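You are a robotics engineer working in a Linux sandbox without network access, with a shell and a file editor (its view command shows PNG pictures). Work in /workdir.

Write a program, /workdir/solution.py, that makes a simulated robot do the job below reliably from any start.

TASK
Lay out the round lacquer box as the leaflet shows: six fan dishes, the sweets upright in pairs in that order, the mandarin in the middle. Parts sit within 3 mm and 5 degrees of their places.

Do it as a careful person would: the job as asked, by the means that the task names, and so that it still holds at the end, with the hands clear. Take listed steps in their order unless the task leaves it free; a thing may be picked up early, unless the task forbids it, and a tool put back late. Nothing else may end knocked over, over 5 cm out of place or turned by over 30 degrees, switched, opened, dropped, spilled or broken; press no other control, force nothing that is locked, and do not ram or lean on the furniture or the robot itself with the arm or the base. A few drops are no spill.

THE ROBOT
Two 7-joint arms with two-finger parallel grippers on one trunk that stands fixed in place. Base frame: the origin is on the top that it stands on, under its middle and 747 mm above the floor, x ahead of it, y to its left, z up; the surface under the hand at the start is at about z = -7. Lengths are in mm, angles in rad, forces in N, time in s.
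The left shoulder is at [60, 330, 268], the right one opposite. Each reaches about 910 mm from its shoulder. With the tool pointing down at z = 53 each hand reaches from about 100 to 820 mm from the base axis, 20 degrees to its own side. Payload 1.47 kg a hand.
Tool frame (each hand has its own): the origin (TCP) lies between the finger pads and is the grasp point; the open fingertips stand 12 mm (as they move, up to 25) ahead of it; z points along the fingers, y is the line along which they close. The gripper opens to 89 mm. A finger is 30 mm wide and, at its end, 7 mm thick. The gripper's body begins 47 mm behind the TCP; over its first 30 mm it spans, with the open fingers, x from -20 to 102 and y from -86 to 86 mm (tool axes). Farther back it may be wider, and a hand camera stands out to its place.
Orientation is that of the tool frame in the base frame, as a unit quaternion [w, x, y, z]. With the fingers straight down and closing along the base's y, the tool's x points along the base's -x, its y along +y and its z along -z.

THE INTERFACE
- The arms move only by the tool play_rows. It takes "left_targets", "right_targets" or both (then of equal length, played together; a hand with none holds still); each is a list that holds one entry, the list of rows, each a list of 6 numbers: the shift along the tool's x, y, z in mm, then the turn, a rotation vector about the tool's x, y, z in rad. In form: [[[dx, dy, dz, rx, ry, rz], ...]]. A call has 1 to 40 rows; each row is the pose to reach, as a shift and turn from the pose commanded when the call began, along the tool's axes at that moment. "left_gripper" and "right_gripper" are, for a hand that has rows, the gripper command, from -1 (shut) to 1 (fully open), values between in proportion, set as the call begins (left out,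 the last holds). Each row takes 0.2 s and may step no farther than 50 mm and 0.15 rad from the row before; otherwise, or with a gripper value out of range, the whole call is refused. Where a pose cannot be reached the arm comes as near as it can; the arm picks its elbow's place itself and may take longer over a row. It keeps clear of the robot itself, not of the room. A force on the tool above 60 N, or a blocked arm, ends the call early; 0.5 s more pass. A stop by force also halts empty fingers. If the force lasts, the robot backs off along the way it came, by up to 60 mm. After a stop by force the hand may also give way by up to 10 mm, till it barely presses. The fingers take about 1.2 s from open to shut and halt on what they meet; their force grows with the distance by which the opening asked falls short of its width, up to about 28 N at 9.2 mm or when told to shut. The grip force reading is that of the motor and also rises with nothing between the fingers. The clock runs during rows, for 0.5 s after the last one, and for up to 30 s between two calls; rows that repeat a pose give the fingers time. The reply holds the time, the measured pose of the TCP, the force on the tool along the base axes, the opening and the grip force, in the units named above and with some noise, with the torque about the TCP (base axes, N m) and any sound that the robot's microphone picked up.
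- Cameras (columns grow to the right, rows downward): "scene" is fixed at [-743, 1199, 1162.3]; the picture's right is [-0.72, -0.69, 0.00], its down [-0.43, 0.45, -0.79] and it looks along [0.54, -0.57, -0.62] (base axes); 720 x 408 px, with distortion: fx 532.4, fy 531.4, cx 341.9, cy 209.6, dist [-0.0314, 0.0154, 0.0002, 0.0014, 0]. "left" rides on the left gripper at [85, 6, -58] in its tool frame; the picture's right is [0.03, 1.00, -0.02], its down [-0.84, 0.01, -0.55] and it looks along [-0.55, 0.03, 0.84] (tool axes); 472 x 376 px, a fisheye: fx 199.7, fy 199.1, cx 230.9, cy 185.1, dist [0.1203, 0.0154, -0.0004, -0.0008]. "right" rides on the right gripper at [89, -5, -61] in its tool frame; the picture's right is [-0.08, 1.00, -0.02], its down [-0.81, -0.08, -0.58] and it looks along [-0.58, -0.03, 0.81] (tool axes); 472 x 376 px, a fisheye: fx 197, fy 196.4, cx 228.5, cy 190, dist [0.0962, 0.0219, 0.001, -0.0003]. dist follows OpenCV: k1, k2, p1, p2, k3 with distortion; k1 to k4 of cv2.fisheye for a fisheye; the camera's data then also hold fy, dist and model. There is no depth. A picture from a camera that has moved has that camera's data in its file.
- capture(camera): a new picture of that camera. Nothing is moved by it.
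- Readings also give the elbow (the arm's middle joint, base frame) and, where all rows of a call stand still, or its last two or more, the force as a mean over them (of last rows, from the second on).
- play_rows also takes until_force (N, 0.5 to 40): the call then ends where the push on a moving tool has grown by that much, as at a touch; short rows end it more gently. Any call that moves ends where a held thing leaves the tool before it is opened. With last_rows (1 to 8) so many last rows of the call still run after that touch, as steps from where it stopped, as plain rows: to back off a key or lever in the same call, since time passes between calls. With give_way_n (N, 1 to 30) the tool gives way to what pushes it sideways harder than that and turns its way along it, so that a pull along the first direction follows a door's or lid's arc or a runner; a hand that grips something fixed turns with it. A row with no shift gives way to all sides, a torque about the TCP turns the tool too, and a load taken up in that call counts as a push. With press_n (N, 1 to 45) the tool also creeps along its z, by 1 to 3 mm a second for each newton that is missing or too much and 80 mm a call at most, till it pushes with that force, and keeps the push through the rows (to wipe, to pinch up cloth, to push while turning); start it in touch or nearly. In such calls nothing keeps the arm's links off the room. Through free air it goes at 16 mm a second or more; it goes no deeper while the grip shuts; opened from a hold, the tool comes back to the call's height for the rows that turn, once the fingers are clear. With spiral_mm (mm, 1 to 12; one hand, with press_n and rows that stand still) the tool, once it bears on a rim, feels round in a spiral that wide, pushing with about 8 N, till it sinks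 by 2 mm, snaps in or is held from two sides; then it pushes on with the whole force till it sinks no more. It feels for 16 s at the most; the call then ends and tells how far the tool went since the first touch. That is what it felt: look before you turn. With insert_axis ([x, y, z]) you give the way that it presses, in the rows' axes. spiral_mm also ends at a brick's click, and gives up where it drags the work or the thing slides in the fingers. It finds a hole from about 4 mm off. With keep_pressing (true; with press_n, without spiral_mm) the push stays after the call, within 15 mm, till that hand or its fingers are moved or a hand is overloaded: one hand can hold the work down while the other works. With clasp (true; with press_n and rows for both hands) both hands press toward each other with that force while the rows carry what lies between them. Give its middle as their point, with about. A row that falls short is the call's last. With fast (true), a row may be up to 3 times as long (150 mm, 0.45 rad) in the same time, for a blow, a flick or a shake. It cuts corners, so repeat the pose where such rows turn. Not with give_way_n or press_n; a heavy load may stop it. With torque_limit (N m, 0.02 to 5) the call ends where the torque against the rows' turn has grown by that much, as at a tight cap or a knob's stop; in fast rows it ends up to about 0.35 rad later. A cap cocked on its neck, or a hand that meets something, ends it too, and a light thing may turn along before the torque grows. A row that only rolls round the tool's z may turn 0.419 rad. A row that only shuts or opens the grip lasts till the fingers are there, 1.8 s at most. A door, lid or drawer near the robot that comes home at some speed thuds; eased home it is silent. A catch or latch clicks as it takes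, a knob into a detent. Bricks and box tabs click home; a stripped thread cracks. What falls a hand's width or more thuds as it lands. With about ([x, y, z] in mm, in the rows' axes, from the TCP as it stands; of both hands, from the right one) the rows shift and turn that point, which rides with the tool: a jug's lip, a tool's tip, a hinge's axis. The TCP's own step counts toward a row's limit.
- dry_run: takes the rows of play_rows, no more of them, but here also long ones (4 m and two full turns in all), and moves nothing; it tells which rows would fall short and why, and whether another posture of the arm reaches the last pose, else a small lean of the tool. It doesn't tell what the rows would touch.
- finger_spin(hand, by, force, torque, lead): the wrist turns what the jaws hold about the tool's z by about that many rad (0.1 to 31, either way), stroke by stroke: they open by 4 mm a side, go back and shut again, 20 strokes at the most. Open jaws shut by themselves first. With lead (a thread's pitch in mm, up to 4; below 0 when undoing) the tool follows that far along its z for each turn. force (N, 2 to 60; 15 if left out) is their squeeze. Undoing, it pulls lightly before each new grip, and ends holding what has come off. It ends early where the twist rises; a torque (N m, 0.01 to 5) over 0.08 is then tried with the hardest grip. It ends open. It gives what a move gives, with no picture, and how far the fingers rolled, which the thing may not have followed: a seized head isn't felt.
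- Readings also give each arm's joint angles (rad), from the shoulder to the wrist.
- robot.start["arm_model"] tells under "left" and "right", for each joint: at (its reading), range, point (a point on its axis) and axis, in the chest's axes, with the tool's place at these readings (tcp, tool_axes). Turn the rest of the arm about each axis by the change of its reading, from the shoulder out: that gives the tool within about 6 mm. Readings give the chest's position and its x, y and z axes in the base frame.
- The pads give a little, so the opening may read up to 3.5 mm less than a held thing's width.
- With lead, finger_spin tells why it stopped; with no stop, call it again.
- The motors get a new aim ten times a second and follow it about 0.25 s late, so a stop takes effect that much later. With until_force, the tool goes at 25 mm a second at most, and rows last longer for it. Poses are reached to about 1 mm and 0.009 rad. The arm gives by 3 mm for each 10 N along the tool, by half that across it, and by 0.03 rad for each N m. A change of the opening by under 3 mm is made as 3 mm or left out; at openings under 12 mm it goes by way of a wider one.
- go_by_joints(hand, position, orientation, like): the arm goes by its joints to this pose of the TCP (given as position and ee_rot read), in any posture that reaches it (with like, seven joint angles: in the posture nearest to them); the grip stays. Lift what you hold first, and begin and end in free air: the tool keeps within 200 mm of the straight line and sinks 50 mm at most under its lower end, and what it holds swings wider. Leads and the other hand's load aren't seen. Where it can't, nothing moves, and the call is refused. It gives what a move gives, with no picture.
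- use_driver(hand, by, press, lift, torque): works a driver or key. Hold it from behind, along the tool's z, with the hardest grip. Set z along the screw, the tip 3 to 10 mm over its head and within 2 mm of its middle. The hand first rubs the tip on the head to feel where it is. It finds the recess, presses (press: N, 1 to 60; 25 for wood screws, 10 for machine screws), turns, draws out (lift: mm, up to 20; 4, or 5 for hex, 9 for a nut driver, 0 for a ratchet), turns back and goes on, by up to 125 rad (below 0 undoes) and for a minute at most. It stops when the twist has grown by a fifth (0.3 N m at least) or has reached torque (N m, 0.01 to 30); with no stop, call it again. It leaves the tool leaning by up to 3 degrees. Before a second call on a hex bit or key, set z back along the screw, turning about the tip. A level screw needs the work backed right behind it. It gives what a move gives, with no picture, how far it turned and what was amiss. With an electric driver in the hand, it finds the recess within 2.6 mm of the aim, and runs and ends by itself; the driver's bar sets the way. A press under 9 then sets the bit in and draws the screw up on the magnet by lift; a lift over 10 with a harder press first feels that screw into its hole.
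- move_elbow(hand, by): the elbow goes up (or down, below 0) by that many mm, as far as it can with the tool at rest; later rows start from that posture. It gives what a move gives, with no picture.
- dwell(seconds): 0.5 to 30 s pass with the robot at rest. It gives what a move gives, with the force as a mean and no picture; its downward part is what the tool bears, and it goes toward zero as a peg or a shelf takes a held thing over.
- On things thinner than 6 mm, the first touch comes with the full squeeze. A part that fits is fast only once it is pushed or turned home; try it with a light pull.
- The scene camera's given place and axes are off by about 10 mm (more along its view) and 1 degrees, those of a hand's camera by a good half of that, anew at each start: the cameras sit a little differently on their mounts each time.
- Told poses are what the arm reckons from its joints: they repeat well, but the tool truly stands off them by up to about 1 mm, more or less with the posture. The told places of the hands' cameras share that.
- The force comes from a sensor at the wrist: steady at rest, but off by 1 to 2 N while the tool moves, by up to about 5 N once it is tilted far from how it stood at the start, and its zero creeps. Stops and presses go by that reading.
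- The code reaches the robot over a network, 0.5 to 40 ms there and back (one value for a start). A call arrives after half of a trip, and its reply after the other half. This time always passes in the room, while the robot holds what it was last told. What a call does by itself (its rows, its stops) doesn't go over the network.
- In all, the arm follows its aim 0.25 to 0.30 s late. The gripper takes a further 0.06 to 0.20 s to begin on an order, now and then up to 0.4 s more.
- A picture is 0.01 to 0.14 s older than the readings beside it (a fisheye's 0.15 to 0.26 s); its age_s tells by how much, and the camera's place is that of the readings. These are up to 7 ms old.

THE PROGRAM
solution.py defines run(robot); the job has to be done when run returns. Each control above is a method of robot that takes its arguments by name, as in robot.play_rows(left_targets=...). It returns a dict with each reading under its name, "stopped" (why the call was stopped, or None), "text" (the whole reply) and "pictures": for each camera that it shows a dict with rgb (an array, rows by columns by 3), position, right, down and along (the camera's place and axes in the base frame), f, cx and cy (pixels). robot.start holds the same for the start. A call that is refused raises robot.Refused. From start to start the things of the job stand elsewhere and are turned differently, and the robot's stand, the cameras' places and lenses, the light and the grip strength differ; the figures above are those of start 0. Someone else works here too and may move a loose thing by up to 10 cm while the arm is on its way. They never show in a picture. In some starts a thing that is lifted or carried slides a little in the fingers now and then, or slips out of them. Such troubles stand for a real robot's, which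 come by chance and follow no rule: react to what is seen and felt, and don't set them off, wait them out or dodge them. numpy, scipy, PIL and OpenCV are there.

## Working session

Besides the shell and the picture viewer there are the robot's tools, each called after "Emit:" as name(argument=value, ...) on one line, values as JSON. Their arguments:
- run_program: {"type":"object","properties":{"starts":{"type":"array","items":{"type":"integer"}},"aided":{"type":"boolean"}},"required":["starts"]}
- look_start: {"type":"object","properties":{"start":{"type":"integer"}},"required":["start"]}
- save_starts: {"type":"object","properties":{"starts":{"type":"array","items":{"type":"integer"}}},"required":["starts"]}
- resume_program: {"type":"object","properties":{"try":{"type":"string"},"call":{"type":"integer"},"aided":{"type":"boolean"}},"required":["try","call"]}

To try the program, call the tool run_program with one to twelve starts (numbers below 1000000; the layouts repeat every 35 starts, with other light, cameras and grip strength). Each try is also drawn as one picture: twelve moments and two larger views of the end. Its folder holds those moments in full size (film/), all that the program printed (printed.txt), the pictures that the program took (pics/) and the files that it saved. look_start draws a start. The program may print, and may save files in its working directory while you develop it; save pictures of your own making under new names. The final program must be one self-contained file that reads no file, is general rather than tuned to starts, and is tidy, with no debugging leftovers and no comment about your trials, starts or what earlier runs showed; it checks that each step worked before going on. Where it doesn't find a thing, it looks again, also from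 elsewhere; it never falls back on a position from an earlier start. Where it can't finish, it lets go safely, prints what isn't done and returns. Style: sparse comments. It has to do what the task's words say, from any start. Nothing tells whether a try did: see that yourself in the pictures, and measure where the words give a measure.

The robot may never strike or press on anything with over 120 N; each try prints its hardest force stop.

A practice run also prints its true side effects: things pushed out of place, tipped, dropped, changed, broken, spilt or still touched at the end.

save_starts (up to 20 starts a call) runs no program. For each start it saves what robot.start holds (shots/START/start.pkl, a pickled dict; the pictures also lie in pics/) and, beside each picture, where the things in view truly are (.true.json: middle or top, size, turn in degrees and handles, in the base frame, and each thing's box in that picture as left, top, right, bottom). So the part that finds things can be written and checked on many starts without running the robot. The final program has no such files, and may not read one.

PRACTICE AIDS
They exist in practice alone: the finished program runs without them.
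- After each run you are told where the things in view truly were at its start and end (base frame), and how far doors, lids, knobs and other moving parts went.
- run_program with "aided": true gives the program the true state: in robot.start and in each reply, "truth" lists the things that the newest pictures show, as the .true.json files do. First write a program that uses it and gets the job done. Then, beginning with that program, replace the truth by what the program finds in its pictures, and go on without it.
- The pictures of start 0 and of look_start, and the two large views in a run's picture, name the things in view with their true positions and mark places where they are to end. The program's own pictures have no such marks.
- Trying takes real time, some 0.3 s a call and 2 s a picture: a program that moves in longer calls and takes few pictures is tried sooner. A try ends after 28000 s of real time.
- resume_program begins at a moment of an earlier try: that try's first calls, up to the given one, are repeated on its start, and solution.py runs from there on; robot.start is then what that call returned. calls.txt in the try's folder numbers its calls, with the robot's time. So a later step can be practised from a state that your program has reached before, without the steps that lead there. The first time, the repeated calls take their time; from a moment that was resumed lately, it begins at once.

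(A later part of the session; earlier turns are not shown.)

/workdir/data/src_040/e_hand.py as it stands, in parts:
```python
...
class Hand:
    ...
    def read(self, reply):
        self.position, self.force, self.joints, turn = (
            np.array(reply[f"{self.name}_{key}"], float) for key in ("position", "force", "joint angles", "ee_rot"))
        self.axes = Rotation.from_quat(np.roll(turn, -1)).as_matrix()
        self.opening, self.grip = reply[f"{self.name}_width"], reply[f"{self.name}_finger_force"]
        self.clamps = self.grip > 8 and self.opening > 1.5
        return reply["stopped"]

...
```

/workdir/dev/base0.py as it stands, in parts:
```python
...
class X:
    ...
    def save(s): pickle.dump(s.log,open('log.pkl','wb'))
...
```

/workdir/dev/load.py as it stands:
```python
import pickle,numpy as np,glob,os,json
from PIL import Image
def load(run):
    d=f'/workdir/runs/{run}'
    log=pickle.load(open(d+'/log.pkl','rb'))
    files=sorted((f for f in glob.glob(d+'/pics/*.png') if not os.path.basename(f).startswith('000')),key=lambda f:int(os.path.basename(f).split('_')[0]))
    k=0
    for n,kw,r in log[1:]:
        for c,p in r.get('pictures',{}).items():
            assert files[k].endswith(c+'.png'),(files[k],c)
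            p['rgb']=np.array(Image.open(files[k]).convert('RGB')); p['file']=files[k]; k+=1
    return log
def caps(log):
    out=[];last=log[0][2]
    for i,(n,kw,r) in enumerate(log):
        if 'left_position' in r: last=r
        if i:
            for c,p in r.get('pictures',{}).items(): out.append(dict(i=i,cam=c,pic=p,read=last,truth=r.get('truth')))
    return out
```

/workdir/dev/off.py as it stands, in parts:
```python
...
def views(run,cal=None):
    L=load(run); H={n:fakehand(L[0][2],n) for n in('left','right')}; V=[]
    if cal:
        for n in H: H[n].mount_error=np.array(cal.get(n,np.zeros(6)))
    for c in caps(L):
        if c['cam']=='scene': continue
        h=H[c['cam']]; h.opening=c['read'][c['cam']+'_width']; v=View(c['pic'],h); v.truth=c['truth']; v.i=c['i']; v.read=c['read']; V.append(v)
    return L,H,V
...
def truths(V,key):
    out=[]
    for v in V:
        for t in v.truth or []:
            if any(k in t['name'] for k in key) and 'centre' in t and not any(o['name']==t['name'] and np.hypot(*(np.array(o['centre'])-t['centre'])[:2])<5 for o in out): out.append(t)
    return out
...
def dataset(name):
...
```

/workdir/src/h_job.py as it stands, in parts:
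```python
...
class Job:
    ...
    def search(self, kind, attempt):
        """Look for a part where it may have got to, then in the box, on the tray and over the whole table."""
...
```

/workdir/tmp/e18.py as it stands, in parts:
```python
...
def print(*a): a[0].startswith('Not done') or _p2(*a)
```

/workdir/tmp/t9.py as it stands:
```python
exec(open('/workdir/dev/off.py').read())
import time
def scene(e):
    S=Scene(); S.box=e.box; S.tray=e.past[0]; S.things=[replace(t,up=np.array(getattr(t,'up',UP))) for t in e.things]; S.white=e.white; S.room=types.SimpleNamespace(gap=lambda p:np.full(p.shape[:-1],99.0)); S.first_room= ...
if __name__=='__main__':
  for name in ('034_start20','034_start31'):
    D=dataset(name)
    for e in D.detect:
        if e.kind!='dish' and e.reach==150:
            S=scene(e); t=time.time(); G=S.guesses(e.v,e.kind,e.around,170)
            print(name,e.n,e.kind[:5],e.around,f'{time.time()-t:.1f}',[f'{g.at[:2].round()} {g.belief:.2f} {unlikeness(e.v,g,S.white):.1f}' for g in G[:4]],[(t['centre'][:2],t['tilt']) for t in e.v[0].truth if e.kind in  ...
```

```bash
cd /workdir && sed -n 115,180p src/g_plan.py; cat dev/rec.py | head -130
```

```text
            yield Grasp(tilt, on_rim - turned(point, turn - dish.yaw), turn, scale * width, scale * width - 10,
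                        scale * width + 7, cost + 3 * abs(tilt) + 15 * excess(slope - depth / 30))


def shortfall(gaps, wanted, leeway):
    return (excess(wanted - gaps.min(-1)) / leeway) ** 2


def stretch(hand, at):
    """How far a place is outside the ring in which a hand can take any roll."""
    return excess(np.abs(span(at - hand.base) - 440) - 190) / 15


def finger_points(opening):
    return np.concatenate(gripper_parts(opening)[:2])


def cheapest(moves):
    return min((move.cost for move in moves), default=np.inf)


def dearer(moves, by):
    return [replace(move, cost=move.cost + by) for move in moves]


class Planner:
    """Chooses hand, grasp, place and route by one cost: strain on the arm and nearness to anything."""

    def __init__(self, scene, hands):
        self.scene, self.hands = scene, hands
        self.failed = []
        self.cramp_limit = VERY_CRAMPED

    def risk(self, hand, poses, opening, bodies=()):
        bulk = hand.carried(poses, hand_bulk(opening))
        return (hand.strain(poses) + shortfall(stand_gap(bulk, hand.side), 16, 6) + shortfall(bulk[..., 2], 25, 4)
                + shortfall(nearest_gap(bodies, bulk, 10.0), 10, 3) + shortfall(self.scene.room.gap(bulk), 20, 9))

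    def finger_risk(self, hand, poses, opening, bodies, wanted, leeway):
        fingers = hand.carried(poses, finger_points(opening))
        gaps = np.minimum(nearest_gap(bodies, fingers, wanted), stand_gap(fingers))
        return shortfall(gaps, wanted, leeway) + shortfall(gaps, 0, 0.25) + shortfall(span(fingers - hand.base), 88, 4)

    @staticmethod
    def misgiving(hand, poses, failed, breadth=1.0):
        """A cost for poses like those that have already failed."""
        return sum(weight * np.exp(-(((poses - pose) / [20, 20, 60, 0.3, 0.1] / breadth) ** 2).sum(-1))
                   for other, pose, weight in failed if other is hand)

    def route(self, hand, start, goal, opening, level, load=None, without=None):
        """Waypoints to a goal, at least as high as `level`, turning where there is room to."""
        a, b = hand.to_polar(start), hand.to_polar(goal)
        routes = []
        for lift in (0, 35, 80, 160, 230):
            up, over = (at_height(end, max(end[2], min(level + lift, HIGH))) for end in (a, b))
            routes.append([up, up, over, over])
            for share in (0.0, 0.5, 1.0):
                radius, azimuth = a[:2] + share * (b[:2] - a[:2])
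                for via, lean in product((np.clip(radius, 280, 560), 260, 380, 500), (1, 0) if max(a[4], b[4]) > 0.4 else (1,)):
                    routes.append([up, *(np.r_[via, azimuth, end[2:4], lean * end[4]] for end in (up, over)), over])
        routes = hand.from_polar(np.array([[a, *route, b] for route in routes]))
        points = finger_points(opening)[::8] if load is None else load
        bodies = self.scene.bodies(start[:3], without, 2000)
        lengths = hand.effort(routes[:, :-1], routes[:, 1:]).sum(1) / 20
        lengths += excess(routes[:, 1, 2] - level) / (300 if load is None else 80)



# ---- development recorder (not part of the final program) ----
import pickle as _pickle, traceback as _tb, time as _time
np.set_printoptions(precision=1, suppress=True, linewidth=200)
_NOTES = []
class _Rec:
    def __init__(s, robot):
        s._r = robot; s.start = robot.start; s.Refused = robot.Refused; s.log = [('start', {}, robot.start)]; s.pics = 0; s.real = 0
    def __getattr__(s, name):
        f = getattr(s._r, name)
        def call(**k):
            t = _time.time()
            try: r = f(**k)
            except s._r.Refused as e:
                s.log.append((name, k, {'refused': str(e)})); raise
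            s.real += _time.time() - t
            s.pics += len(r.get('pictures', {})); s.log.append((name, k, r)); return r
        return call
def _note(*a): _NOTES.append(f'{len(_REC.log)-1}/p{_REC.pics} ' + ' '.join(f'{x:.2f}' if isinstance(x, float) else str(x) for x in a))
def _true(kind, at, hand, now=False):
    T = next((r['truth'] for n, k, r in _REC.log[::-1] if (now or n == 'capture') and r.get('truth')), [])
    T = [t for t in T if kind.split()[0] in t['name'] and 'centre' in t]
    if not T: return None
    t = min(T, key=lambda t: span(np.array(t['centre']) - at)); p = np.r_[t['centre'][:2], t['foot_top_z'][0] - hand.table]; y = np.radians(t['yaw'])
    if kind == 'dish': y += np.pi / 2; p = p + 2.85 * t['size'][0] / 106.4 * unit(y)
    return p, y, t['tilt']
def _err(th, hand):
    kind = getattr(th, 'kind', 'lacquer'); t = _true(kind, th.at, hand)
    if t is None or kind != 'lacquer' and span(t[0] - th.at) > 25: return ''
    y = f' {np.degrees(wrapped(th.yaw - t[1], SIXTH if kind == "lacquer" else 2 * np.pi)):.1f}deg' if kind in ('dish', 'lacquer') else ''
    return f'E{th.at - t[0]}{y}' + (f' TILT{t[2]}' if t[2] else '')
def _wrap(owner, name, after):
    f = owner[name] if isinstance(owner, dict) else getattr(owner, name)
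    def g(*a, **k):
        r = f(*a, **k); after(r, *a, **k); return r
    owner.__setitem__(name, g) if isinstance(owner, dict) else setattr(owner, name, g)
_S = {}
_wrap(globals(), 'fit_outline', lambda r, *a, **k: _S.update(share=float(r[1])))
_wrap(globals(), 'fit_dish', lambda r, *a, **k: _S.update(col='', fit=r[0]))
_wrap(globals(), 'fit_round', lambda r, *a, **k: _S.update(fit=replace(r[0])))
_wrap(globals(), 'colour_misfit', lambda r, *a, **k: _S.update(col=float(r)))
_wrap(globals(), 'fit_mount', lambda r, v, *a, **k: _note('mount', v[0].hand.name, r[0][:3], np.degrees(r[0][3:]), _err(r[1], v[0].hand), f's{r[1].scale:.4f}', float(r[2]), 'table', float(v[0].hand.table)))
_wrap(Scene, 'track', lambda r, s, v, t: _note(' track', t.kind[:5], bool(r), _S['share'], _S['col'], _S['con'], _err(t, v[0].hand)))
_wrap(Scene, 'track_box', lambda r, s, v, *a: _note(' box', bool(r), _S['share'], _err(s.box, v[0].hand)))
_wrap(Scene, 'detect', lambda r, s, v, kinds, *a: _note('detect', kinds[0], a, 'unseen', ''.join(k[0] for k in s.unseen(PLACES)), [f'{t.kind[0]}{t.belief:.2f}{_err(t, v[0].hand) or t.at}' for t in s.things if t.place is None and t.kind in kinds]))
def _inh(r, s, m):
    h = m.hand; yaw = h.yaw(h.pose); x = m.grasp.held(m.thing, h.position - h.table * UP, yaw); tr = _true(m.thing.kind, x.at, h, True)
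    _note(' held', tr and span(tr[0] - x.at) < 20 and (turned(tr[0] - x.at, -yaw), tr[2]))
_wrap(Job, 'carry', _inh)
_wrap(Hand, 'lower', lambda r, h, *a: _note(' lower', float(r), h.force, _REC.log[-1][2]['stopped'] and _REC.log[-1][2]['stopped'][:30]))
_wrap(Hand, 'move', lambda r, h, *a, **k: r and not k and _note(' STOP', r, h.force))
_wrap(Hand, 'out_of_reach', lambda r, h, p: r is not None and _note(' dry', r, _REC.log[-1][2]['text'][:150]))
_wrap(Hand, 'settle_at', lambda r, h, o: _note(' grip', float(o), h.opening, _REC.log[-1][2][h.name + '_finger_force']))
_wrap(Hand, 'pinch', lambda r, h, o: _note(' PINCH', float(o - r), [x[2][h.name + '_finger_force'] for x in _REC.log[-6:]]))
_wrap(globals(), 'bare_side', lambda r, *a: _note(' bare', r[0], float(r[1])))
_wrap(Hand, 'straighten', lambda r, h: _note(' straighten', h.joints))
_wrap(Job, 'choose', lambda m, *a: _note(f'TURN {m.target.yaw - m.thing.yaw:.2f}' if m.is_push and m.thing.kind == 'dish' else 'PUSH' if m.is_push else 'ROLL' if m.rolled else 'PLAN', getattr(m.thing, 'kind', 'BOX')[:5], m.hand.name, float(m.cost), m.pick, getattr(m.target, 'place', ''), m.put, m.grasp.offset, float(m.opening)))
def _rel(s, t, at=None): g = s.scene.target(t.place); return turned((t.at if at is None else at) - g.at, -g.yaw)[:2]
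_wrap(Job, 'measure', lambda r, s, t, *a: t.place is not None and _note(' MISS', t.kind[:5], t.place, bool(r), _rel(s, t), _err(t, s.hand)))
_wrap(globals(), 'contrast', lambda r, *a, **k: _S.update(con=float(r)))
_D = dict(hand=[], track=[], box=[], detect=[], views=[], guess=[], confirm=[])
def _d(t): return None if t is None else dict(vars(t), cls=type(t).__name__, at=t.at.copy())
def _before(owner, n, fn):
    f = getattr(owner, n)
    def g(*a, **k):
        e = fn(*a, **k); r = f(*a, **k); e and e(r); return r
    setattr(owner, n, g)
def _tr(s, V, t, *a):
    _S.update(col='', con='')
    e = dict(v=[v.k for v in V], was=_d(t), past=[_d(b) for b in s.bodies(t.at, t, 130)], true=_true(t.kind, t.at, V[0].hand), white=s.white, box=_d(s.box), id=id(t)); _D['track'].append(e)
    return lambda r: e.update(now=_d(t), ok=r)
def _bx(s, V, held=()):
    e = dict(v=[v.k for v in V], was=_d(s.box), things=[_d(b) for b in s.parts(s.box.at)], held=[_d(h) for h in held], true=_true('lacquer', s.box.at, V[0].hand)); _D['box'].append(e)
    return lambda r: e.update(now=_d(s.box), ok=r)
_before(Scene, 'track', _tr); _before(Scene, 'track_box', _bx)
_before(Scene, 'detect', lambda s, V, kind, around, reach: _D['detect'].append(dict(v=[v.k for v in V], kind=kind, around=around, reach=reach, box=_d(s.box), things=[_d(t) for t in s.things], white=s.white, past=[_d(s.tray)])))
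def _tt(kind, at):
    T = next((r['truth'] for n, k, r in _REC.log[::-1] if n == 'capture' and any(kind.split()[0] in t['name'] and 'centre' in t and span(np.array(t['centre']) - at) < 25 for t in r.get('truth') or []) and r is not None), []) if 0 else [t for n, k, r in _REC.log[-20:] if n == 'capture' for t in r.get('truth') or []]
    T = sorted((t for t in T if kind.split()[0] in t['name'] and 'centre' in t and span(np.array(t['centre']) - at) < 25), key=lambda t: span(np.array(t['centre']) - at))
    return T[0] if T else None
def _scn(s, V): return dict(v=[v.k for v in V], box=_d(s.box), things=[_d(t) for t in s.things], white=s.white, past=[_d(s.tray)])
def _cf(s, V, g, eye):
    e = dict(_scn(s, V), was=_d(g), eye=eye, true=_tt(g.kind, g.at)); _D['confirm'].append(e); n = len(s.things)
    def done(r):
        t, sh = _S['lie']; T = e['true']; e['ok'] = len(s.things) > n; t = s.things[-1] if e['ok'] else t
        _note('CONFIRM', g.kind[:5], e['ok'], t.at, t.place, f'lean{np.degrees(np.arccos(t.up[2])):.0f} s{sh:.2f}', _S.get('col'), 'true', T and (T['tilt'], np.array(T['centre']) - t.middle - V[0].hand.table * UP))
    return done
_before(Scene, 'confirm', _cf)
_wrap(globals(), 'lie_of_round', lambda r, *a: _S.update(lie=r)); _wrap(globals(), 'lie_of_dish', lambda r, *a: _S.update(lie=r))
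_before(Scene, 'guesses', lambda s, V, kind, around, reach: _D['guess'].append(dict(_scn(s, V), kind=kind, around=around, reach=reach)) or (lambda r: _note('GUESS', kind[:5], around, [f'{g.at}{g.belief:.2f}' for g in r[:4]])))
def _lk(r, h): r.k = len(_D['views']); _D['views'].append(dict(i=len(_REC.log) - 1, hand=h.name, opening=r.opening))
_wrap(Hand, 'look', _lk)
_JOB = []
_wrap(Job, '__init__', lambda r, s, robot: _JOB.insert(0, s))
def _score():
    J = _JOB[0]; S = J.scene; b = _true('lacquer', S.box.at, J.hand); out = []
    B = b and Box(b[0], S.box.yaw + wrapped(b[1] - S.box.yaw, SIXTH), S.box.scale)
    for kind, keys in PLACES.items():
        out.append(kind[0])
        for key in keys:
            t = B and _true(kind, B.place(key).at, J.hand); e = t and span(t[0] - B.place(key).at)
            out.append((f'{J.miss(key):.1f}' if S.placed(key) else '-') + (f'/{e:.1f}' + (f'T{t[2]}' if t[2] else '') if t and e < 25 else ''))
    return ' '.join(out)
_print = print
def print(*a):
    _note('PRINT', *a); _S['n'] = _S.get('n', 0) + 1
    if _S['n'] < 7 or not a[0].startswith('Trying'): _print(a[0].replace('Trying again: ', '')[-700:])
_run = run
def run(robot):
    global _REC
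    _REC = rec = _Rec(robot); t = _time.time(); _NOTES.clear(); _S.clear(); [v.clear() for v in _D.values()]
    try: _run(rec)
    except Exception:
        print(_tb.format_exc()[-900:])
    finally:
        try: _print(_score())
        except Exception: _print(_tb.format_exc()[-300:])
        _print(f'calls {len(rec.log)} pics {rec.pics} real {_time.time() - t:.0f} s, robot {rec.real:.0f} s')
        if type(robot).__name__ != 'Replay':
            for n, k, r in rec.log[1:]:
                for p in r.get('pictures', {}).values(): p['rgb'] = None
            _D['hands'] = {h.name: {k: getattr(h, k) for k in ('name', 'mount', 'mount_error', 'table', 'wood', 'base', 'side')} for h in _JOB[0].hands}
            _pickle.dump(_D, open('data.pkl', 'wb'))
            _pickle.dump(rec.log, open('log.pkl', 'wb')); open('notes.txt', 'w').write('\n'.join(_NOTES) + '\n')
```

```bash
cd /workdir && grep -H "detect mandarin" runs/0[2-4]*/notes.txt | grep "/p2[0-9] " | sed -E 's#runs/([0-9]+)_start([0-9]+)/.*unseen [a-z]* #\2 \1 #' | awk '{print $1%35, $0}' | sort -n -k1,1 -k2,2 | awk '{k=$2; if(k!=p) print; p=k}' | awk '{l=$1; $1=""; $3=""; if(l!=q) printf "\n%s:", l; printf "%s", $0; q=l}' | tr -d "[]'" ; python - <<'E'
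from PIL import Image
a=Image.open('shots/16/pics/000_scene.png').convert('RGB'); b=Image.open('runs/042_start86/film/00_0s.png').convert('RGB').resize(a.size)
c=Image.new('RGB',(a.width*2,a.height)); c.paste(a,(0,0)); c.paste(b,(a.width,0)); c.save('tmp/b.png')
E
```

```text
1: 1  m1.00 210. -541. -0. 71  m1.00 209. -541.3 -0. 
2: 72  m1.00 315. -553.2 -0. 
3: 3  m1.00 472.3 -725.3 -0. 
4: 4  m1.00584.9 -80.3 0. 
5: 5  m1.00 160.8 -823.3 -0.  75  m1.00 161.5 -823.9 -0. 
6: 6  m1.00 323.4 -472.2 -0.  41  m1.00 323.4 -472.6 -0.  76  m1.00 323. -472.5 -0. 
7: 7  m1.00 267.1 -443.3 -0.  77  m1.00 267.3 -443.2 -0. 
8: 8  m1.00 135.8 -454.2 -0. 
9: 9  m1.00 328.9 -538.7 -0.  79  m1.00 328.7 -539.6 -0. 
10: 10  m0.85 267.2 -331.2 -0. 
11: 11  m1.00 276.5 -812.9 -0.  81  m1.00 276.7 -813.8 -0. 
12: 12  m1.00 350.8 -620.6 -0.  82  m1.00 349.4 -620.9 -0. 
13: 13  m1.00 351.4 -780.5 -0.  83  m1.00 354.3 -780.9 -0. 
14: 14  m1.00 321.8 -478.2 -0.  84  m1.00 323.8 -477.7 -0. 
15: 15  m1.00 221.3 -842.2 -0.  50  m1.00 219.8 -841.8 -0.  85  m1.00 220.1 -842.3 -0. 
16: 86  m0.92552.3 -34. 0. 
17: 17  m1.00 294. -697.7 -0.  87  m1.00 294. -697.6 -0. 
18: 18  m1.00 290.4 -434.3 -0.  53  m1.00 289.8 -436.4 -0.  88  m1.00 287.7 -435.3 -0. 
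19: 89  m1.00 80.6 -210.9 0. 
20: 20  m1.00 302.4 -383.2 0.  55  m1.00 300.7 -383.3 -0.  90  m1.00 302.8 -384. -0. 
21: 21  m1.00 210.5 -766.6 -0.  56  m1.00 212.6 -766.1 -0.  91  m1.00 212.1 -767.3 -0. 
22: 22  m1.00 488.5 -426. -0.  92  m1.00 489.1 -426.1 -0. 
23: 23  m1.00 537. -668.3 -0.  93  m1.00 537.1 -667.4 -0. 
24: 24  m1.00 307.2 -827. -0.  59  m1.00 306.9 -827.1 -0. 
25: 25  m1.00 228.9 -501.9 -0. 
27: 27  m1.00 82.7 -211.8 0.  62  m1.00 83.3 -212.6 -0. 
28: 28  m1.00 128.1 -543.7 -0. 
29: 29  m0.96 378.5 -409.1 11.5 64  m0.86 556.3 -771.5 -0. 
30: 30  m0.85 -14.1 -657. -0. 
31: 31  m1.00 201.7 -520.4 -0.  66  m1.00 201.4 -520. -0. 
32: 32  m1.00 356.5 -563.5 -0. 
33: 33  m1.00 141.7 -460.5 -0. 
34: 34  m1.00 313.4 -921.1 -0. 
```

View /workdir/tmp/b.png

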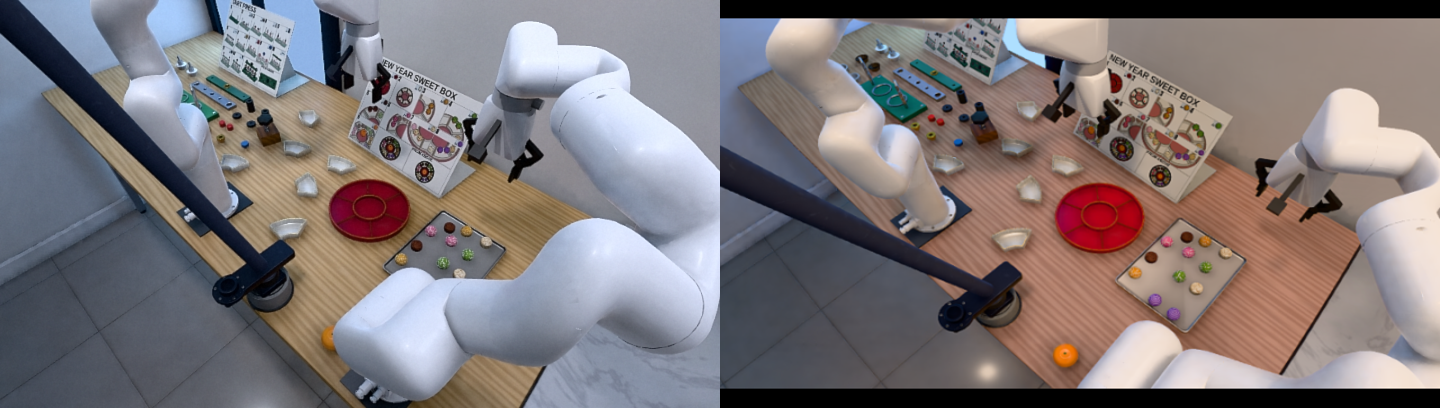

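```bash
cd /workdir && cat tmp/u19.py | head -50; ls dev; ls runs/042_start86/pics | head -30 | tr '\n' ' '; for r in runs/*_start{30,65,26,61,96,0,35,70,29,64,19,54}; do [ -f $r/printed.txt ] && echo $r $(tail -2 $r/printed.txt | head -1 | cut -c1-200); done 2>/dev/null | tail -30
```

```text
exec(open('/workdir/tmp/t9.py').read().split("if __name__")[0])
from multiprocessing import Pool
st=pickle.load(open('/workdir/shots/1/start.pkl','rb'))
def work(name):
    cv2.setNumThreads(1); D=dataset(name); out=[]
    N=[l for l in open(f'/workdir/runs/{name}/notes.txt') if 'CONFIRM' in l]
    for e,l in zip(D.confirm,N):
        if e.was.kind=='dish' or ' True ' not in l or '(' in l.split('lean')[0] or len(out)>=7: continue
        S=scene(e)
        if not S.in_box(e.was.at): continue
        n=len(S.things); S.confirm(e.v,e.was,e.eye); drop(e.v)
        if len(S.things)==n: out.append(f'{name} {e.n} rejected'); continue
        t=S.things[-1]; H=[Hand(types.SimpleNamespace(start=st),k) for k in ('right','left')]; P=Planner(S,H); t0=time.time()
        M=sorted(P.removals(t),key=lambda m:m.cost); seen={}
        for m in M: seen.setdefault((round(m.grasp.width/t.scale,1)),m)
        out.append(f"{name[9:]}p{e.n} {t.kind[:4]} lean{np.degrees(np.arccos(t.up[2])):.0f} z{t.middle[2]/t.scale:.1f} {time.time()-t0:.0f}s: "+' | '.join(f"w{w} c{m.cost:.1f} t{m.grasp.tilt}>{m.rolled and m.rolled.tilt}" for w,m in seen.items()))
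    return out
if __name__=='__main__':
    with Pool(2) as p: print('\n'.join(sum(p.map(work,runs(*sys.argv[1:]),1),[])))
base0.py
cam.py
collect1.py
core0.py
dump.py
exp2.py
kin0.py
load.py
mont.py
off.py
rec.py
replay.py
stats.py
view.py
000_left.json 000_left.png 000_right.json 000_right.png 000_scene.json 000_scene.png 011_right.json 011_right.png 014_right.json 014_right.png 016_right.json 016_right.png 019_right.json 019_right.png 021_left.json 021_left.png 024_left.json 024_left.png 026_left.json 026_left.png 029_left.json 029_left.png 033_left.json 033_left.png 036_left.json 036_left.png 040_left.json 040_left.png 043_left.json 043_left.png runs/022_start30
runs/023_start30
runs/025_start30 d 1.1/1.2 0.5/1.1 0.3/0.3 0.2/0.8 0.8/0.5 0.7/1.3 s 1.4/0.8 0.4/0.7 g 1.3/1.3 1.2/0.5 c 1.3/0.6 1.2/0.9 r 0.7/0.7 1.2/0.7 a 2.3 2.7/1.9 t - - m -
runs/030_start30
runs/032_start30 d 0.7/0.7 0.3/0.6 1.0/0.6 0.9/1.9 1.1/0.6 0.4/1.2 s 1.7/0.7 1.2/0.7 g 0.8/2.1 1.0/0.6 c 0.8/0.9 0.6/1.0 r 1.8/1.9 0.8/1.6 a 1.0 0.9/1.6 t 0.9 0.6 m 1.2
runs/034_start26 d 1.3/1.4 1.2/1.5 0.1/0.3 0.5/0.9 1.3/0.8 1.0/0.7 s 0.5/2.0 0.6/1.4 g 0.9/2.9 0.4/1.4 c 1.6/1.5 0.2/0.1 r 0.2/1.3 1.0/1.4 a 0.7/1.7 1.1 t 0.7 0.4 m 1.5
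runs/004_start0 tray right err [0.6 0.2 0.1] [ 0. -0.002 -0.006] None [] J [ 0.61 0.07 0.3 2.52 -0.04 0.55 -2.19] F [-0.1, -0.1, 0.2] w 88.7 0.1 t 25.7 0.7
runs/005_start0 tray right err [ 0.6 0.5 -0.1] [ 0. -0.002 0. ] None [] J [ 0.61 0.07 0.3 2.52 -0.04 0.56 -2.19] F [-0.1, -0.1, 0.1] w 88.7 0.0 t 25.8 0.7
runs/006_start0 s2 right err [-0.1 -0.5 0.5] [-0.001 -0.005 0. ] None [] J [ 0.82 0.92 0.36 0.99 -1.44 0.99 -1.54] F [0.3, -0.9, 0.7] w 88.7 0.0 t 19.8 0.7
runs/007_start0 go left err [0.1 0.2 0.2] [-0. -0.003 -1.133] None [] J [-0.93 -1.2 0.91 2.62 0.83 1.54 3.06] F [0.1, -0.1, -0.1] w 48.4 2.1 t 15.8 0.5
runs/008_start0 100 -45 right hand would fall short: row 2, 3 (row 2: joint 2, 4 at its end (1 is at the shoulder); short by 39.0 mm and 0.0 rad; no clear posture reaches the last pose from here) 0.4
runs/009_start0 go right err [-0.7 -0.2 0.2] [ 0.001 0.001 -0.003] None [] J [ 0.72 -0.14 0.27 2.68 0.07 0.6 -0.63] F [0.0, 0.1, 0.1] w 42.3 0.0 t 106.1 0.9
runs/010_start0 {'name': 'fan dish', 'centre': [339.0, 253.0, 14.0], 'size': [113.0, 68.0, 24.0], 'yaw': 4.0, 'tilt': 0, 'foot_top_z': [2.0, 26.0]}
runs/011_start0 right [417.4 109.1 320. 4.72 0.7 ] err [-0.8 0.8 0. -0.01 -0. ] J [-0.26 1. 1.56 1.4 -0.33 1.46 -1.31]
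runs/012_start0 other 140 0 .................
runs/013_start0
runs/014_start0
runs/015_start0 Giving up: a green tea ball could not be placed
runs/020_start0
runs/021_start0
runs/023_start0
runs/024_start0 d 1.4/1.6 1.1/1.0 0.7/0.3 1.0/0.9 0.3/0.6 0.5/0.7 s 1.2/1.1 2.4/0.7 g 0.3/2.0 0.6/1.5 c 1.2/1.2 0.7/1.1 r 0.9/1.0 1.2/2.2 a 0.4/0.7 2.0 t 1.4 0.9 m 1.2
runs/029_start0
runs/033_start0
runs/017_start70 d 0.5/1.6 0.3/1.3 0.6/1.1 0.4/1.9 inf/1.5 0.1/0.4 s inf inf g inf inf c inf inf r inf inf a inf inf t inf inf m inf
runs/018_start70
runs/025_start29 d 0.5/1.7 1.2/0.5 1.1/0.6 0.4/0.8 - 0.7/1.4 s - - g - - c - - r - - a - - t - - m -
runs/032_start29 d 1.2/0.8 0.7/0.4 0.3/1.2 0.5/1.5 0.5/1.3 0.7/1.4 s 1.4/2.4 1.1/0.5 g 1.4/1.2 1.6/1.7 c 0.7/0.4 0.7/0.9 r 0.5/1.5 1.4/2.0 a 1.1/2.1 0.9 t 0.9 0.8 m 1.5
runs/039_start64 d 0.7/0.8 0.6/1.2 0.3/0.4 1.0/1.5 0.6/0.3 0.9/1.3 s 0.9/2.4 0.4/0.3 g 1.2/2.1 0.2/1.1 c 0.9/1.1 1.2/1.5 r 0.8/0.8 1.0/1.1 a 1.1 1.4/1.0 t 0.5 0.7 m 1.4
runs/011_start19 right [364.1 48.9 320. 4.71 0.7 ] err [ 0.8 0.3 -0.2 -0. 0. ] J [-0.62 0.85 1.68 1.78 -0.16 1.35 -1.38]
```

```bash
cd /workdir && cat tmp/t9.py | head -40; cat dev/off.py | head -70; python - <<'E'
import glob,re,os
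ok={}
for p in sorted(glob.glob('runs/0[2-4]*_start*/printed.txt')):
    r,s=re.search(r'(\d+)_start(\d+)',p).groups(); t=open(p).read()
    m=re.search(r'^d .* m (\S+)$',t,re.M)
    if m and int(r)>=30: ok.setdefault(int(s)%35,[]).append(f"{r}{'+' if '-' not in m[0] and 'Not done' not in t else 'x'}")
for l in range(35): print(l,' '.join(ok.get(l,[])),end=' | ')
E
```

```text
exec(open('/workdir/dev/off.py').read())
import time
def scene(e):
    S=Scene(); S.box=e.box; S.tray=e.past[0]; S.things=[replace(t,up=np.array(getattr(t,'up',UP))) for t in e.things]; S.white=e.white; S.room=types.SimpleNamespace(gap=lambda p:np.full(p.shape[:-1],99.0)); S.first_room=S.room; return S
if __name__=='__main__':
  for name in ('034_start20','034_start31'):
    D=dataset(name)
    for e in D.detect:
        if e.kind!='dish' and e.reach==150:
            S=scene(e); t=time.time(); G=S.guesses(e.v,e.kind,e.around,170)
            print(name,e.n,e.kind[:5],e.around,f'{time.time()-t:.1f}',[f'{g.at[:2].round()} {g.belief:.2f} {unlikeness(e.v,g,S.white):.1f}' for g in G[:4]],[(t['centre'][:2],t['tilt']) for t in e.v[0].truth if e.kind in t['name']])
# offline harness: loads src modules and builds Views from logs
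import sys,glob,pickle,types; sys.path.insert(0,'/workdir/dev')
from load import *
from PIL import Image
for _f in sorted(glob.glob('/workdir/src/*.py')): exec(compile(open(_f).read(),_f,'exec'),globals())
np.set_printoptions(precision=2,suppress=True,linewidth=190)
def fakehand(start,name):
    q=start[name+'_ee_rot']; R=Rotation.from_quat([*q[1:],q[0]]).as_matrix(); p,A=camera_place(start['pictures'][name])
    return types.SimpleNamespace(name=name,mount=(R.T@(p-start[name+'_position']),R.T@A),mount_error=np.zeros(6),opening=88.7,base=np.array([60,330 if name=='left' else -330,0.]),wood=np.zeros(2),table=-5.0)
def views(run,cal=None):
    L=load(run); H={n:fakehand(L[0][2],n) for n in('left','right')}; V=[]
    if cal:
        for n in H: H[n].mount_error=np.array(cal.get(n,np.zeros(6)))
    for c in caps(L):
        if c['cam']=='scene': continue
        h=H[c['cam']]; h.opening=c['read'][c['cam']+'_width']; v=View(c['pic'],h); v.truth=c['truth']; v.i=c['i']; v.read=c['read']; V.append(v)
    return L,H,V
def tile(ims,path='/workdir/tmp/b.png',cols=4,scale=1):
    ims=[np.ascontiguousarray(np.clip(i if i.ndim==3 else np.dstack([i]*3),0,255).astype(np.uint8)) for i in ims]
    if scale!=1: ims=[cv2.resize(i,None,fx=scale,fy=scale,interpolation=cv2.INTER_AREA if scale<1 else cv2.INTER_CUBIC) for i in ims]
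    Hh=max(i.shape[0] for i in ims);W=max(i.shape[1] for i in ims)
    ims=[np.pad(i,((0,Hh-i.shape[0]),(0,W-i.shape[1]),(0,0))) for i in ims]
    while len(ims)%cols: ims.append(ims[0]*0)
    Image.fromarray(np.vstack([np.hstack(ims[i:i+cols]) for i in range(0,len(ims),cols)])).save(path)
def cal011(s):
    c=pickle.load(open('/workdir/tmp/cal.pkl','rb')); return {n:c[s,n][:6] for n in('left','right') if (s,n) in c}
def setup011(s):
    c=pickle.load(open('/workdir/tmp/cal2.pkl','rb')); L,H,V=views(f'011_start{s}',{n:c[s,n][:6] for n in('left','right') if (s,n) in c})
    x=c.get((s,'left'),c[s,'right']); B=Box(x[6:9],x[9],x[10])
    for n in H: H[n].wood=wood_chroma([v for v in V if v.hand.name==n],B)
    S=[v for n in H for v in [w for w in V if w.hand.name==n][:3]]
    return L,H,V,S,B
def truths(V,key):
    out=[]
    for v in V:
        for t in v.truth or []:
            if any(k in t['name'] for k in key) and 'centre' in t and not any(o['name']==t['name'] and np.hypot(*(np.array(o['centre'])-t['centre'])[:2])<5 for o in out): out.append(t)
    return out
def dish_truth(t):
    s=t['size'][0]/106.4; yaw=np.radians(t['yaw']+90); return Thing('dish',np.r_[t['centre'][:2],t['foot_top_z'][0]]+(DISH_MIDDLE-79.3)*s*unit(yaw),yaw)
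def obj(d):
    if d is None: return None
    d=dict(d); return globals()[d.pop('cls')](**d)
class LView(View):
    @cached_property
    def rgb(s): return s.raw.astype(np.float32)
def dataset(name):
    D=pickle.load(open(f'/workdir/data/{name}.pkl' if os.path.exists(f'/workdir/data/{name}.pkl') else f'/workdir/runs/{name}/data.pkl','rb')); L=load(name); H={n:types.SimpleNamespace(**h) for n,h in D['hands'].items()}; V=[]
    for v in D['views']:
        h=H[v['hand']]; h.opening=v['opening']; r=L[v['i']][2]; w=LView(r['pictures'][h.name],h); w.raw=r['pictures'][h.name]['rgb']; del w.rgb; w.truth=r.get('truth'); w.i=v['i']; V.append(w)
    for k in('hand','track','box','detect','guess','confirm'):
        for e in D.setdefault(k,[]):
            e['n']=e['v'][0]+1; e['v']=[V[i] for i in e['v']]
            for f in('was','now','box'):
                if f in e: e[f]=obj(e[f])
            for f in('past','things','held'):
                if f in e: e[f]=[obj(x) for x in e[f]]
        D[k]=[types.SimpleNamespace(**e) for e in D[k]]
    D['views']=V; D['log']=L; D['hands']=H
    return types.SimpleNamespace(**D)
def overlay(v,pts,crop=None,zoom=3,colors=((0,255,0),(255,0,255),(0,200,255)),mask=True):
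    im=v.rgb*(0.6+0.4*v.unhidden[...,None]) if mask else v.rgb
    im=cv2.resize(im,None,fx=zoom,fy=zoom,interpolation=cv2.INTER_CUBIC); P=[]
    for p,c in zip(pts,colors):
        q=(v.pixels(p)+0.5)*zoom-0.5; P.append(q)
        for x,y in q: cv2.circle(im,(int(round(x)),int(round(y))),1,c,-1)
    if crop:
        c=(P[0].min(0)+P[0].max(0))/2; w,h=crop if isinstance(crop,tuple) else (crop,crop)
        im=cv2.getRectSubPix(np.clip(im,0,255).astype(np.uint8),(w,h),(float(c[0]),float(c[1])))
    return im
0  | 1  | 2 040x | 3 040+ | 4  | 5  | 6 034+ 039+ 040x | 7 040x | 8 034+ 037+ | 9 040x | 10  | 11 032+ 040+ | 12 042+ | 13 042+ | 14 034+ 037+ 039+ 042+ | 15 032+ 039+ 042+ | 16 042x | 17 034+ 039+ 042+ | 18 034x 039+ 042+ | 19 042+ | 20 034x 037x 039+ 042+ | 21 034+ 039+ 042+ | 22 034+ 042+ | 23 032x 042+ | 24 032+ 039+ | 25 034+ 037x | 26 034+ | 27 034+ 037+ 039+ | 28  | 29 032+ 039+ | 30 032+ | 31 034x 037x 039+ | 32  | 33  | 34 039+ | 
```

```bash
cd /workdir && python - <<'E'
from PIL import Image
n=['011_right','014_right','016_right','019_right','021_left','024_left','026_left','029_left']
c=Image.new('RGB',(472*4,376*2))
for k,x in enumerate(n): c.paste(Image.open(f'runs/042_start86/pics/{x}.png'),(472*(k%4),376*(k//4)))
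c.save('tmp/b.png')
E
```

```text
(no output)
```

View /workdir/tmp/b.png

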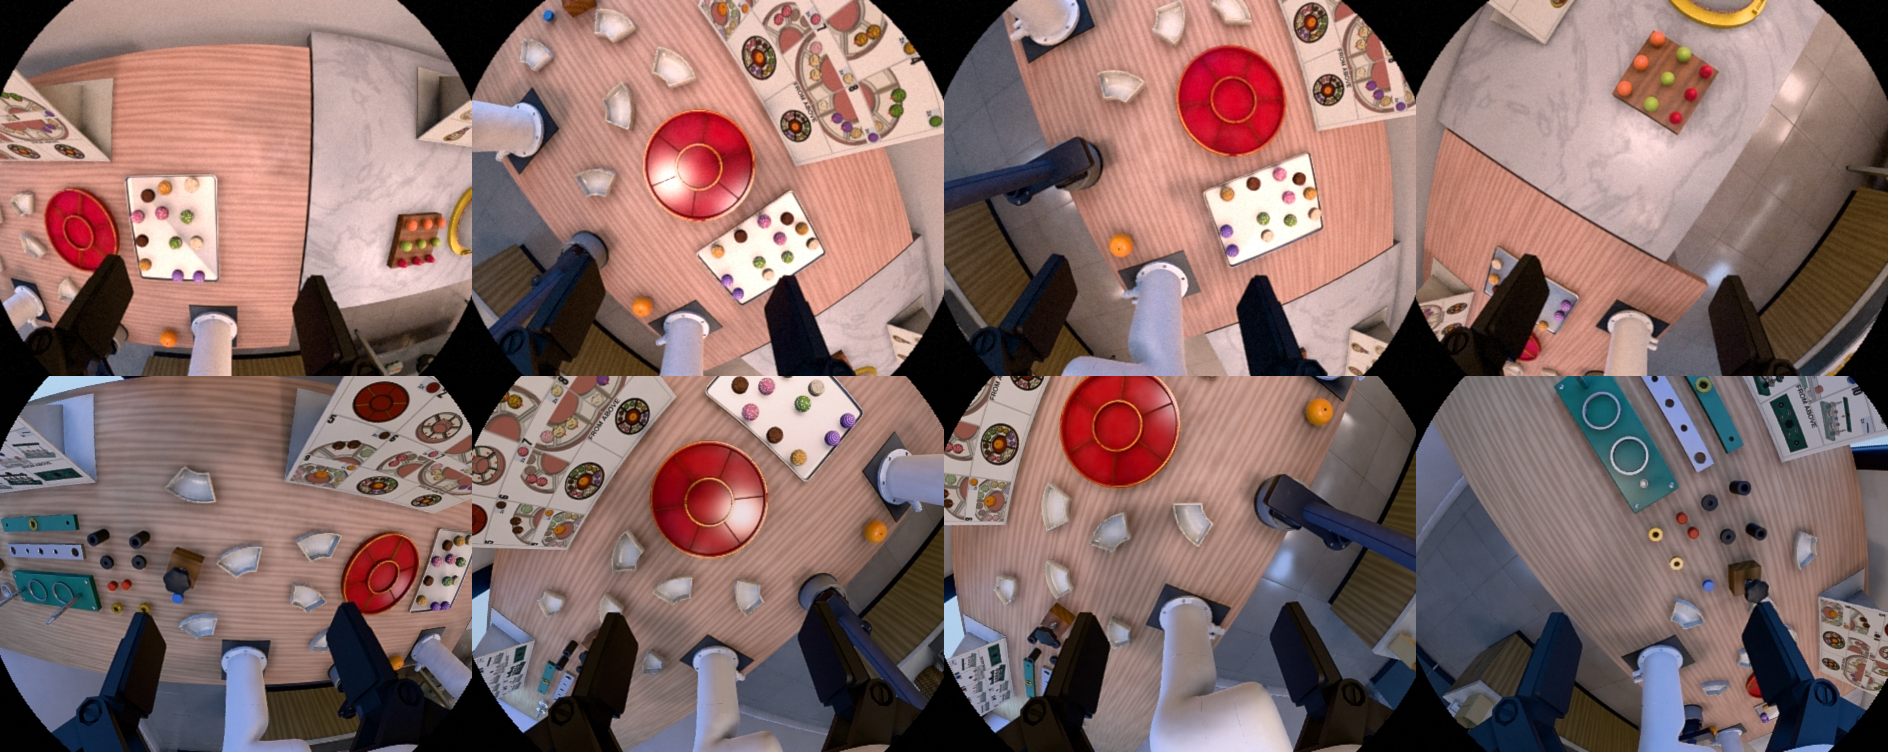

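```bash
cd /workdir && cp -r src data/src_042 && cat tmp/ed.py && cat dev/load.py && cat > tmp/v1.py <<'E'
exec(open('/workdir/tmp/t9.py').read().split("if __name__")[0])
from multiprocessing import Pool
import os
def first(name, kind):
    D=pickle.load(open(f'/workdir/runs/{name}/data.pkl','rb')); L=pickle.load(open(f'/workdir/runs/{name}/log.pkl','rb'))
    e=next(e for e in D['detect'] if kind in e['kind'] and e['reach']>600)
    return D,L,e
def work(name):
    cv2.setNumThreads(1)
    f=f'/workdir/data/sv_{name}.pkl'
    if not os.path.exists(f):
        try:
            D=dataset(name); e=next(e for e in D.detect if 'mandarin' in e.kind and e.reach>600)
        except Exception as x: return f'{name} {x!r}'
        V=[dict(pic=D.log[v.i][2]['pictures'][v.hand.name],hand=dict(vars(v.hand),opening=v.opening)) for v in e.v]
        T=truths(D.views[:20],['fan dish'])
        pickle.dump(dict(V=V,box=vars(e.box),tray=vars(e.past[0]),things=[vars(t) for t in e.things],T=T),open(f,'wb'))
    return name
if __name__=='__main__':
    with Pool(2) as p: print(' '.join(p.map(work,[os.path.basename(os.path.dirname(x)) for x in sorted(glob.glob('/workdir/runs/0[2-4]*/data.pkl')) if int(x.split('/')[-2][:3])>=24],1)))
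E
time python tmp/v1.py | cut -c1-3000; df -h /workdir | tail -1
```

```text
def sub(f,a,b,n=1):
    f='/workdir/src/'+[x for x in __import__('os').listdir('/workdir/src') if x.startswith(f+'_')][0] if len(f)==1 else f
    s=open(f).read(); assert a in s,(f,a); open(f,'w').write(s.replace(a,b) if n==0 else s.replace(a,b,n))
def cut(f,a,b,new):
    f='/workdir/src/'+[x for x in __import__('os').listdir('/workdir/src') if x.startswith(f+'_')][0] if len(f)==1 else f
    s=open(f).read(); i=s.index(a); j=s.index(b,i+1) if b else len(s); open(f,'w').write(s[:i]+new+s[j:])
import pickle,numpy as np,glob,os,json
from PIL import Image
def load(run):
    d=f'/workdir/runs/{run}'
    log=pickle.load(open(d+'/log.pkl','rb'))
    files=sorted((f for f in glob.glob(d+'/pics/*.png') if not os.path.basename(f).startswith('000')),key=lambda f:int(os.path.basename(f).split('_')[0]))
    k=0
    for n,kw,r in log[1:]:
        for c,p in r.get('pictures',{}).items():
            assert files[k].endswith(c+'.png'),(files[k],c)
            p['rgb']=np.array(Image.open(files[k]).convert('RGB')); p['file']=files[k]; k+=1
    return log
def caps(log):
    out=[];last=log[0][2]
    for i,(n,kw,r) in enumerate(log):
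        if 'left_position' in r: last=r
        if i:
            for c,p in r.get('pictures',{}).items(): out.append(dict(i=i,cam=c,pic=p,read=last,truth=r.get('truth')))
    return out
025_start1 025_start10 025_start13 025_start15 025_start24 025_start29 025_start3 025_start30 025_start33 025_start5 026_start4 StopIteration() 027_start4 StopIteration() 028_start4 StopIteration() 029_start0 StopIteration() 029_start1 StopIteration() 029_start2 StopIteration() 029_start3 StopIteration() 030_start24 030_start30 031_start24 031_start3 032_start11 032_start15 032_start23 032_start24 032_start29 032_start30 033_start0 033_start7 034_start14 034_start17 034_start18 034_start20 034_start21 034_start22 034_start25 034_start26 034_start27 034_start31 034_start6 034_start8 035_start14 035_start22 035_start25 035_start27 036_start11 036_start17 036_start18 036_start6 037_start14 037_start20 037_start25 037_start27 037_start31 037_start8 038_start13 038_start14 038_start27 038_start8 039_start34 039_start41 039_start49 039_start50 039_start52 039_start53 039_start55 039_start56 039_start59 039_start62 039_start64 039_start66 040_start72 040_start73 040_start76 040_start77 040_start79 040_start81 041_start13 041_start27 041_start8 042_start82 042_start83 042_start84 042_start85 042_start86 042_start87 042_start88 042_start89 042_start90 042_start91 042_start92 042_start93
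/dev/vda        252G   11G   71G  14% /
real	1m7.293s
user	1m42.211s
sys	0m4.391s
```

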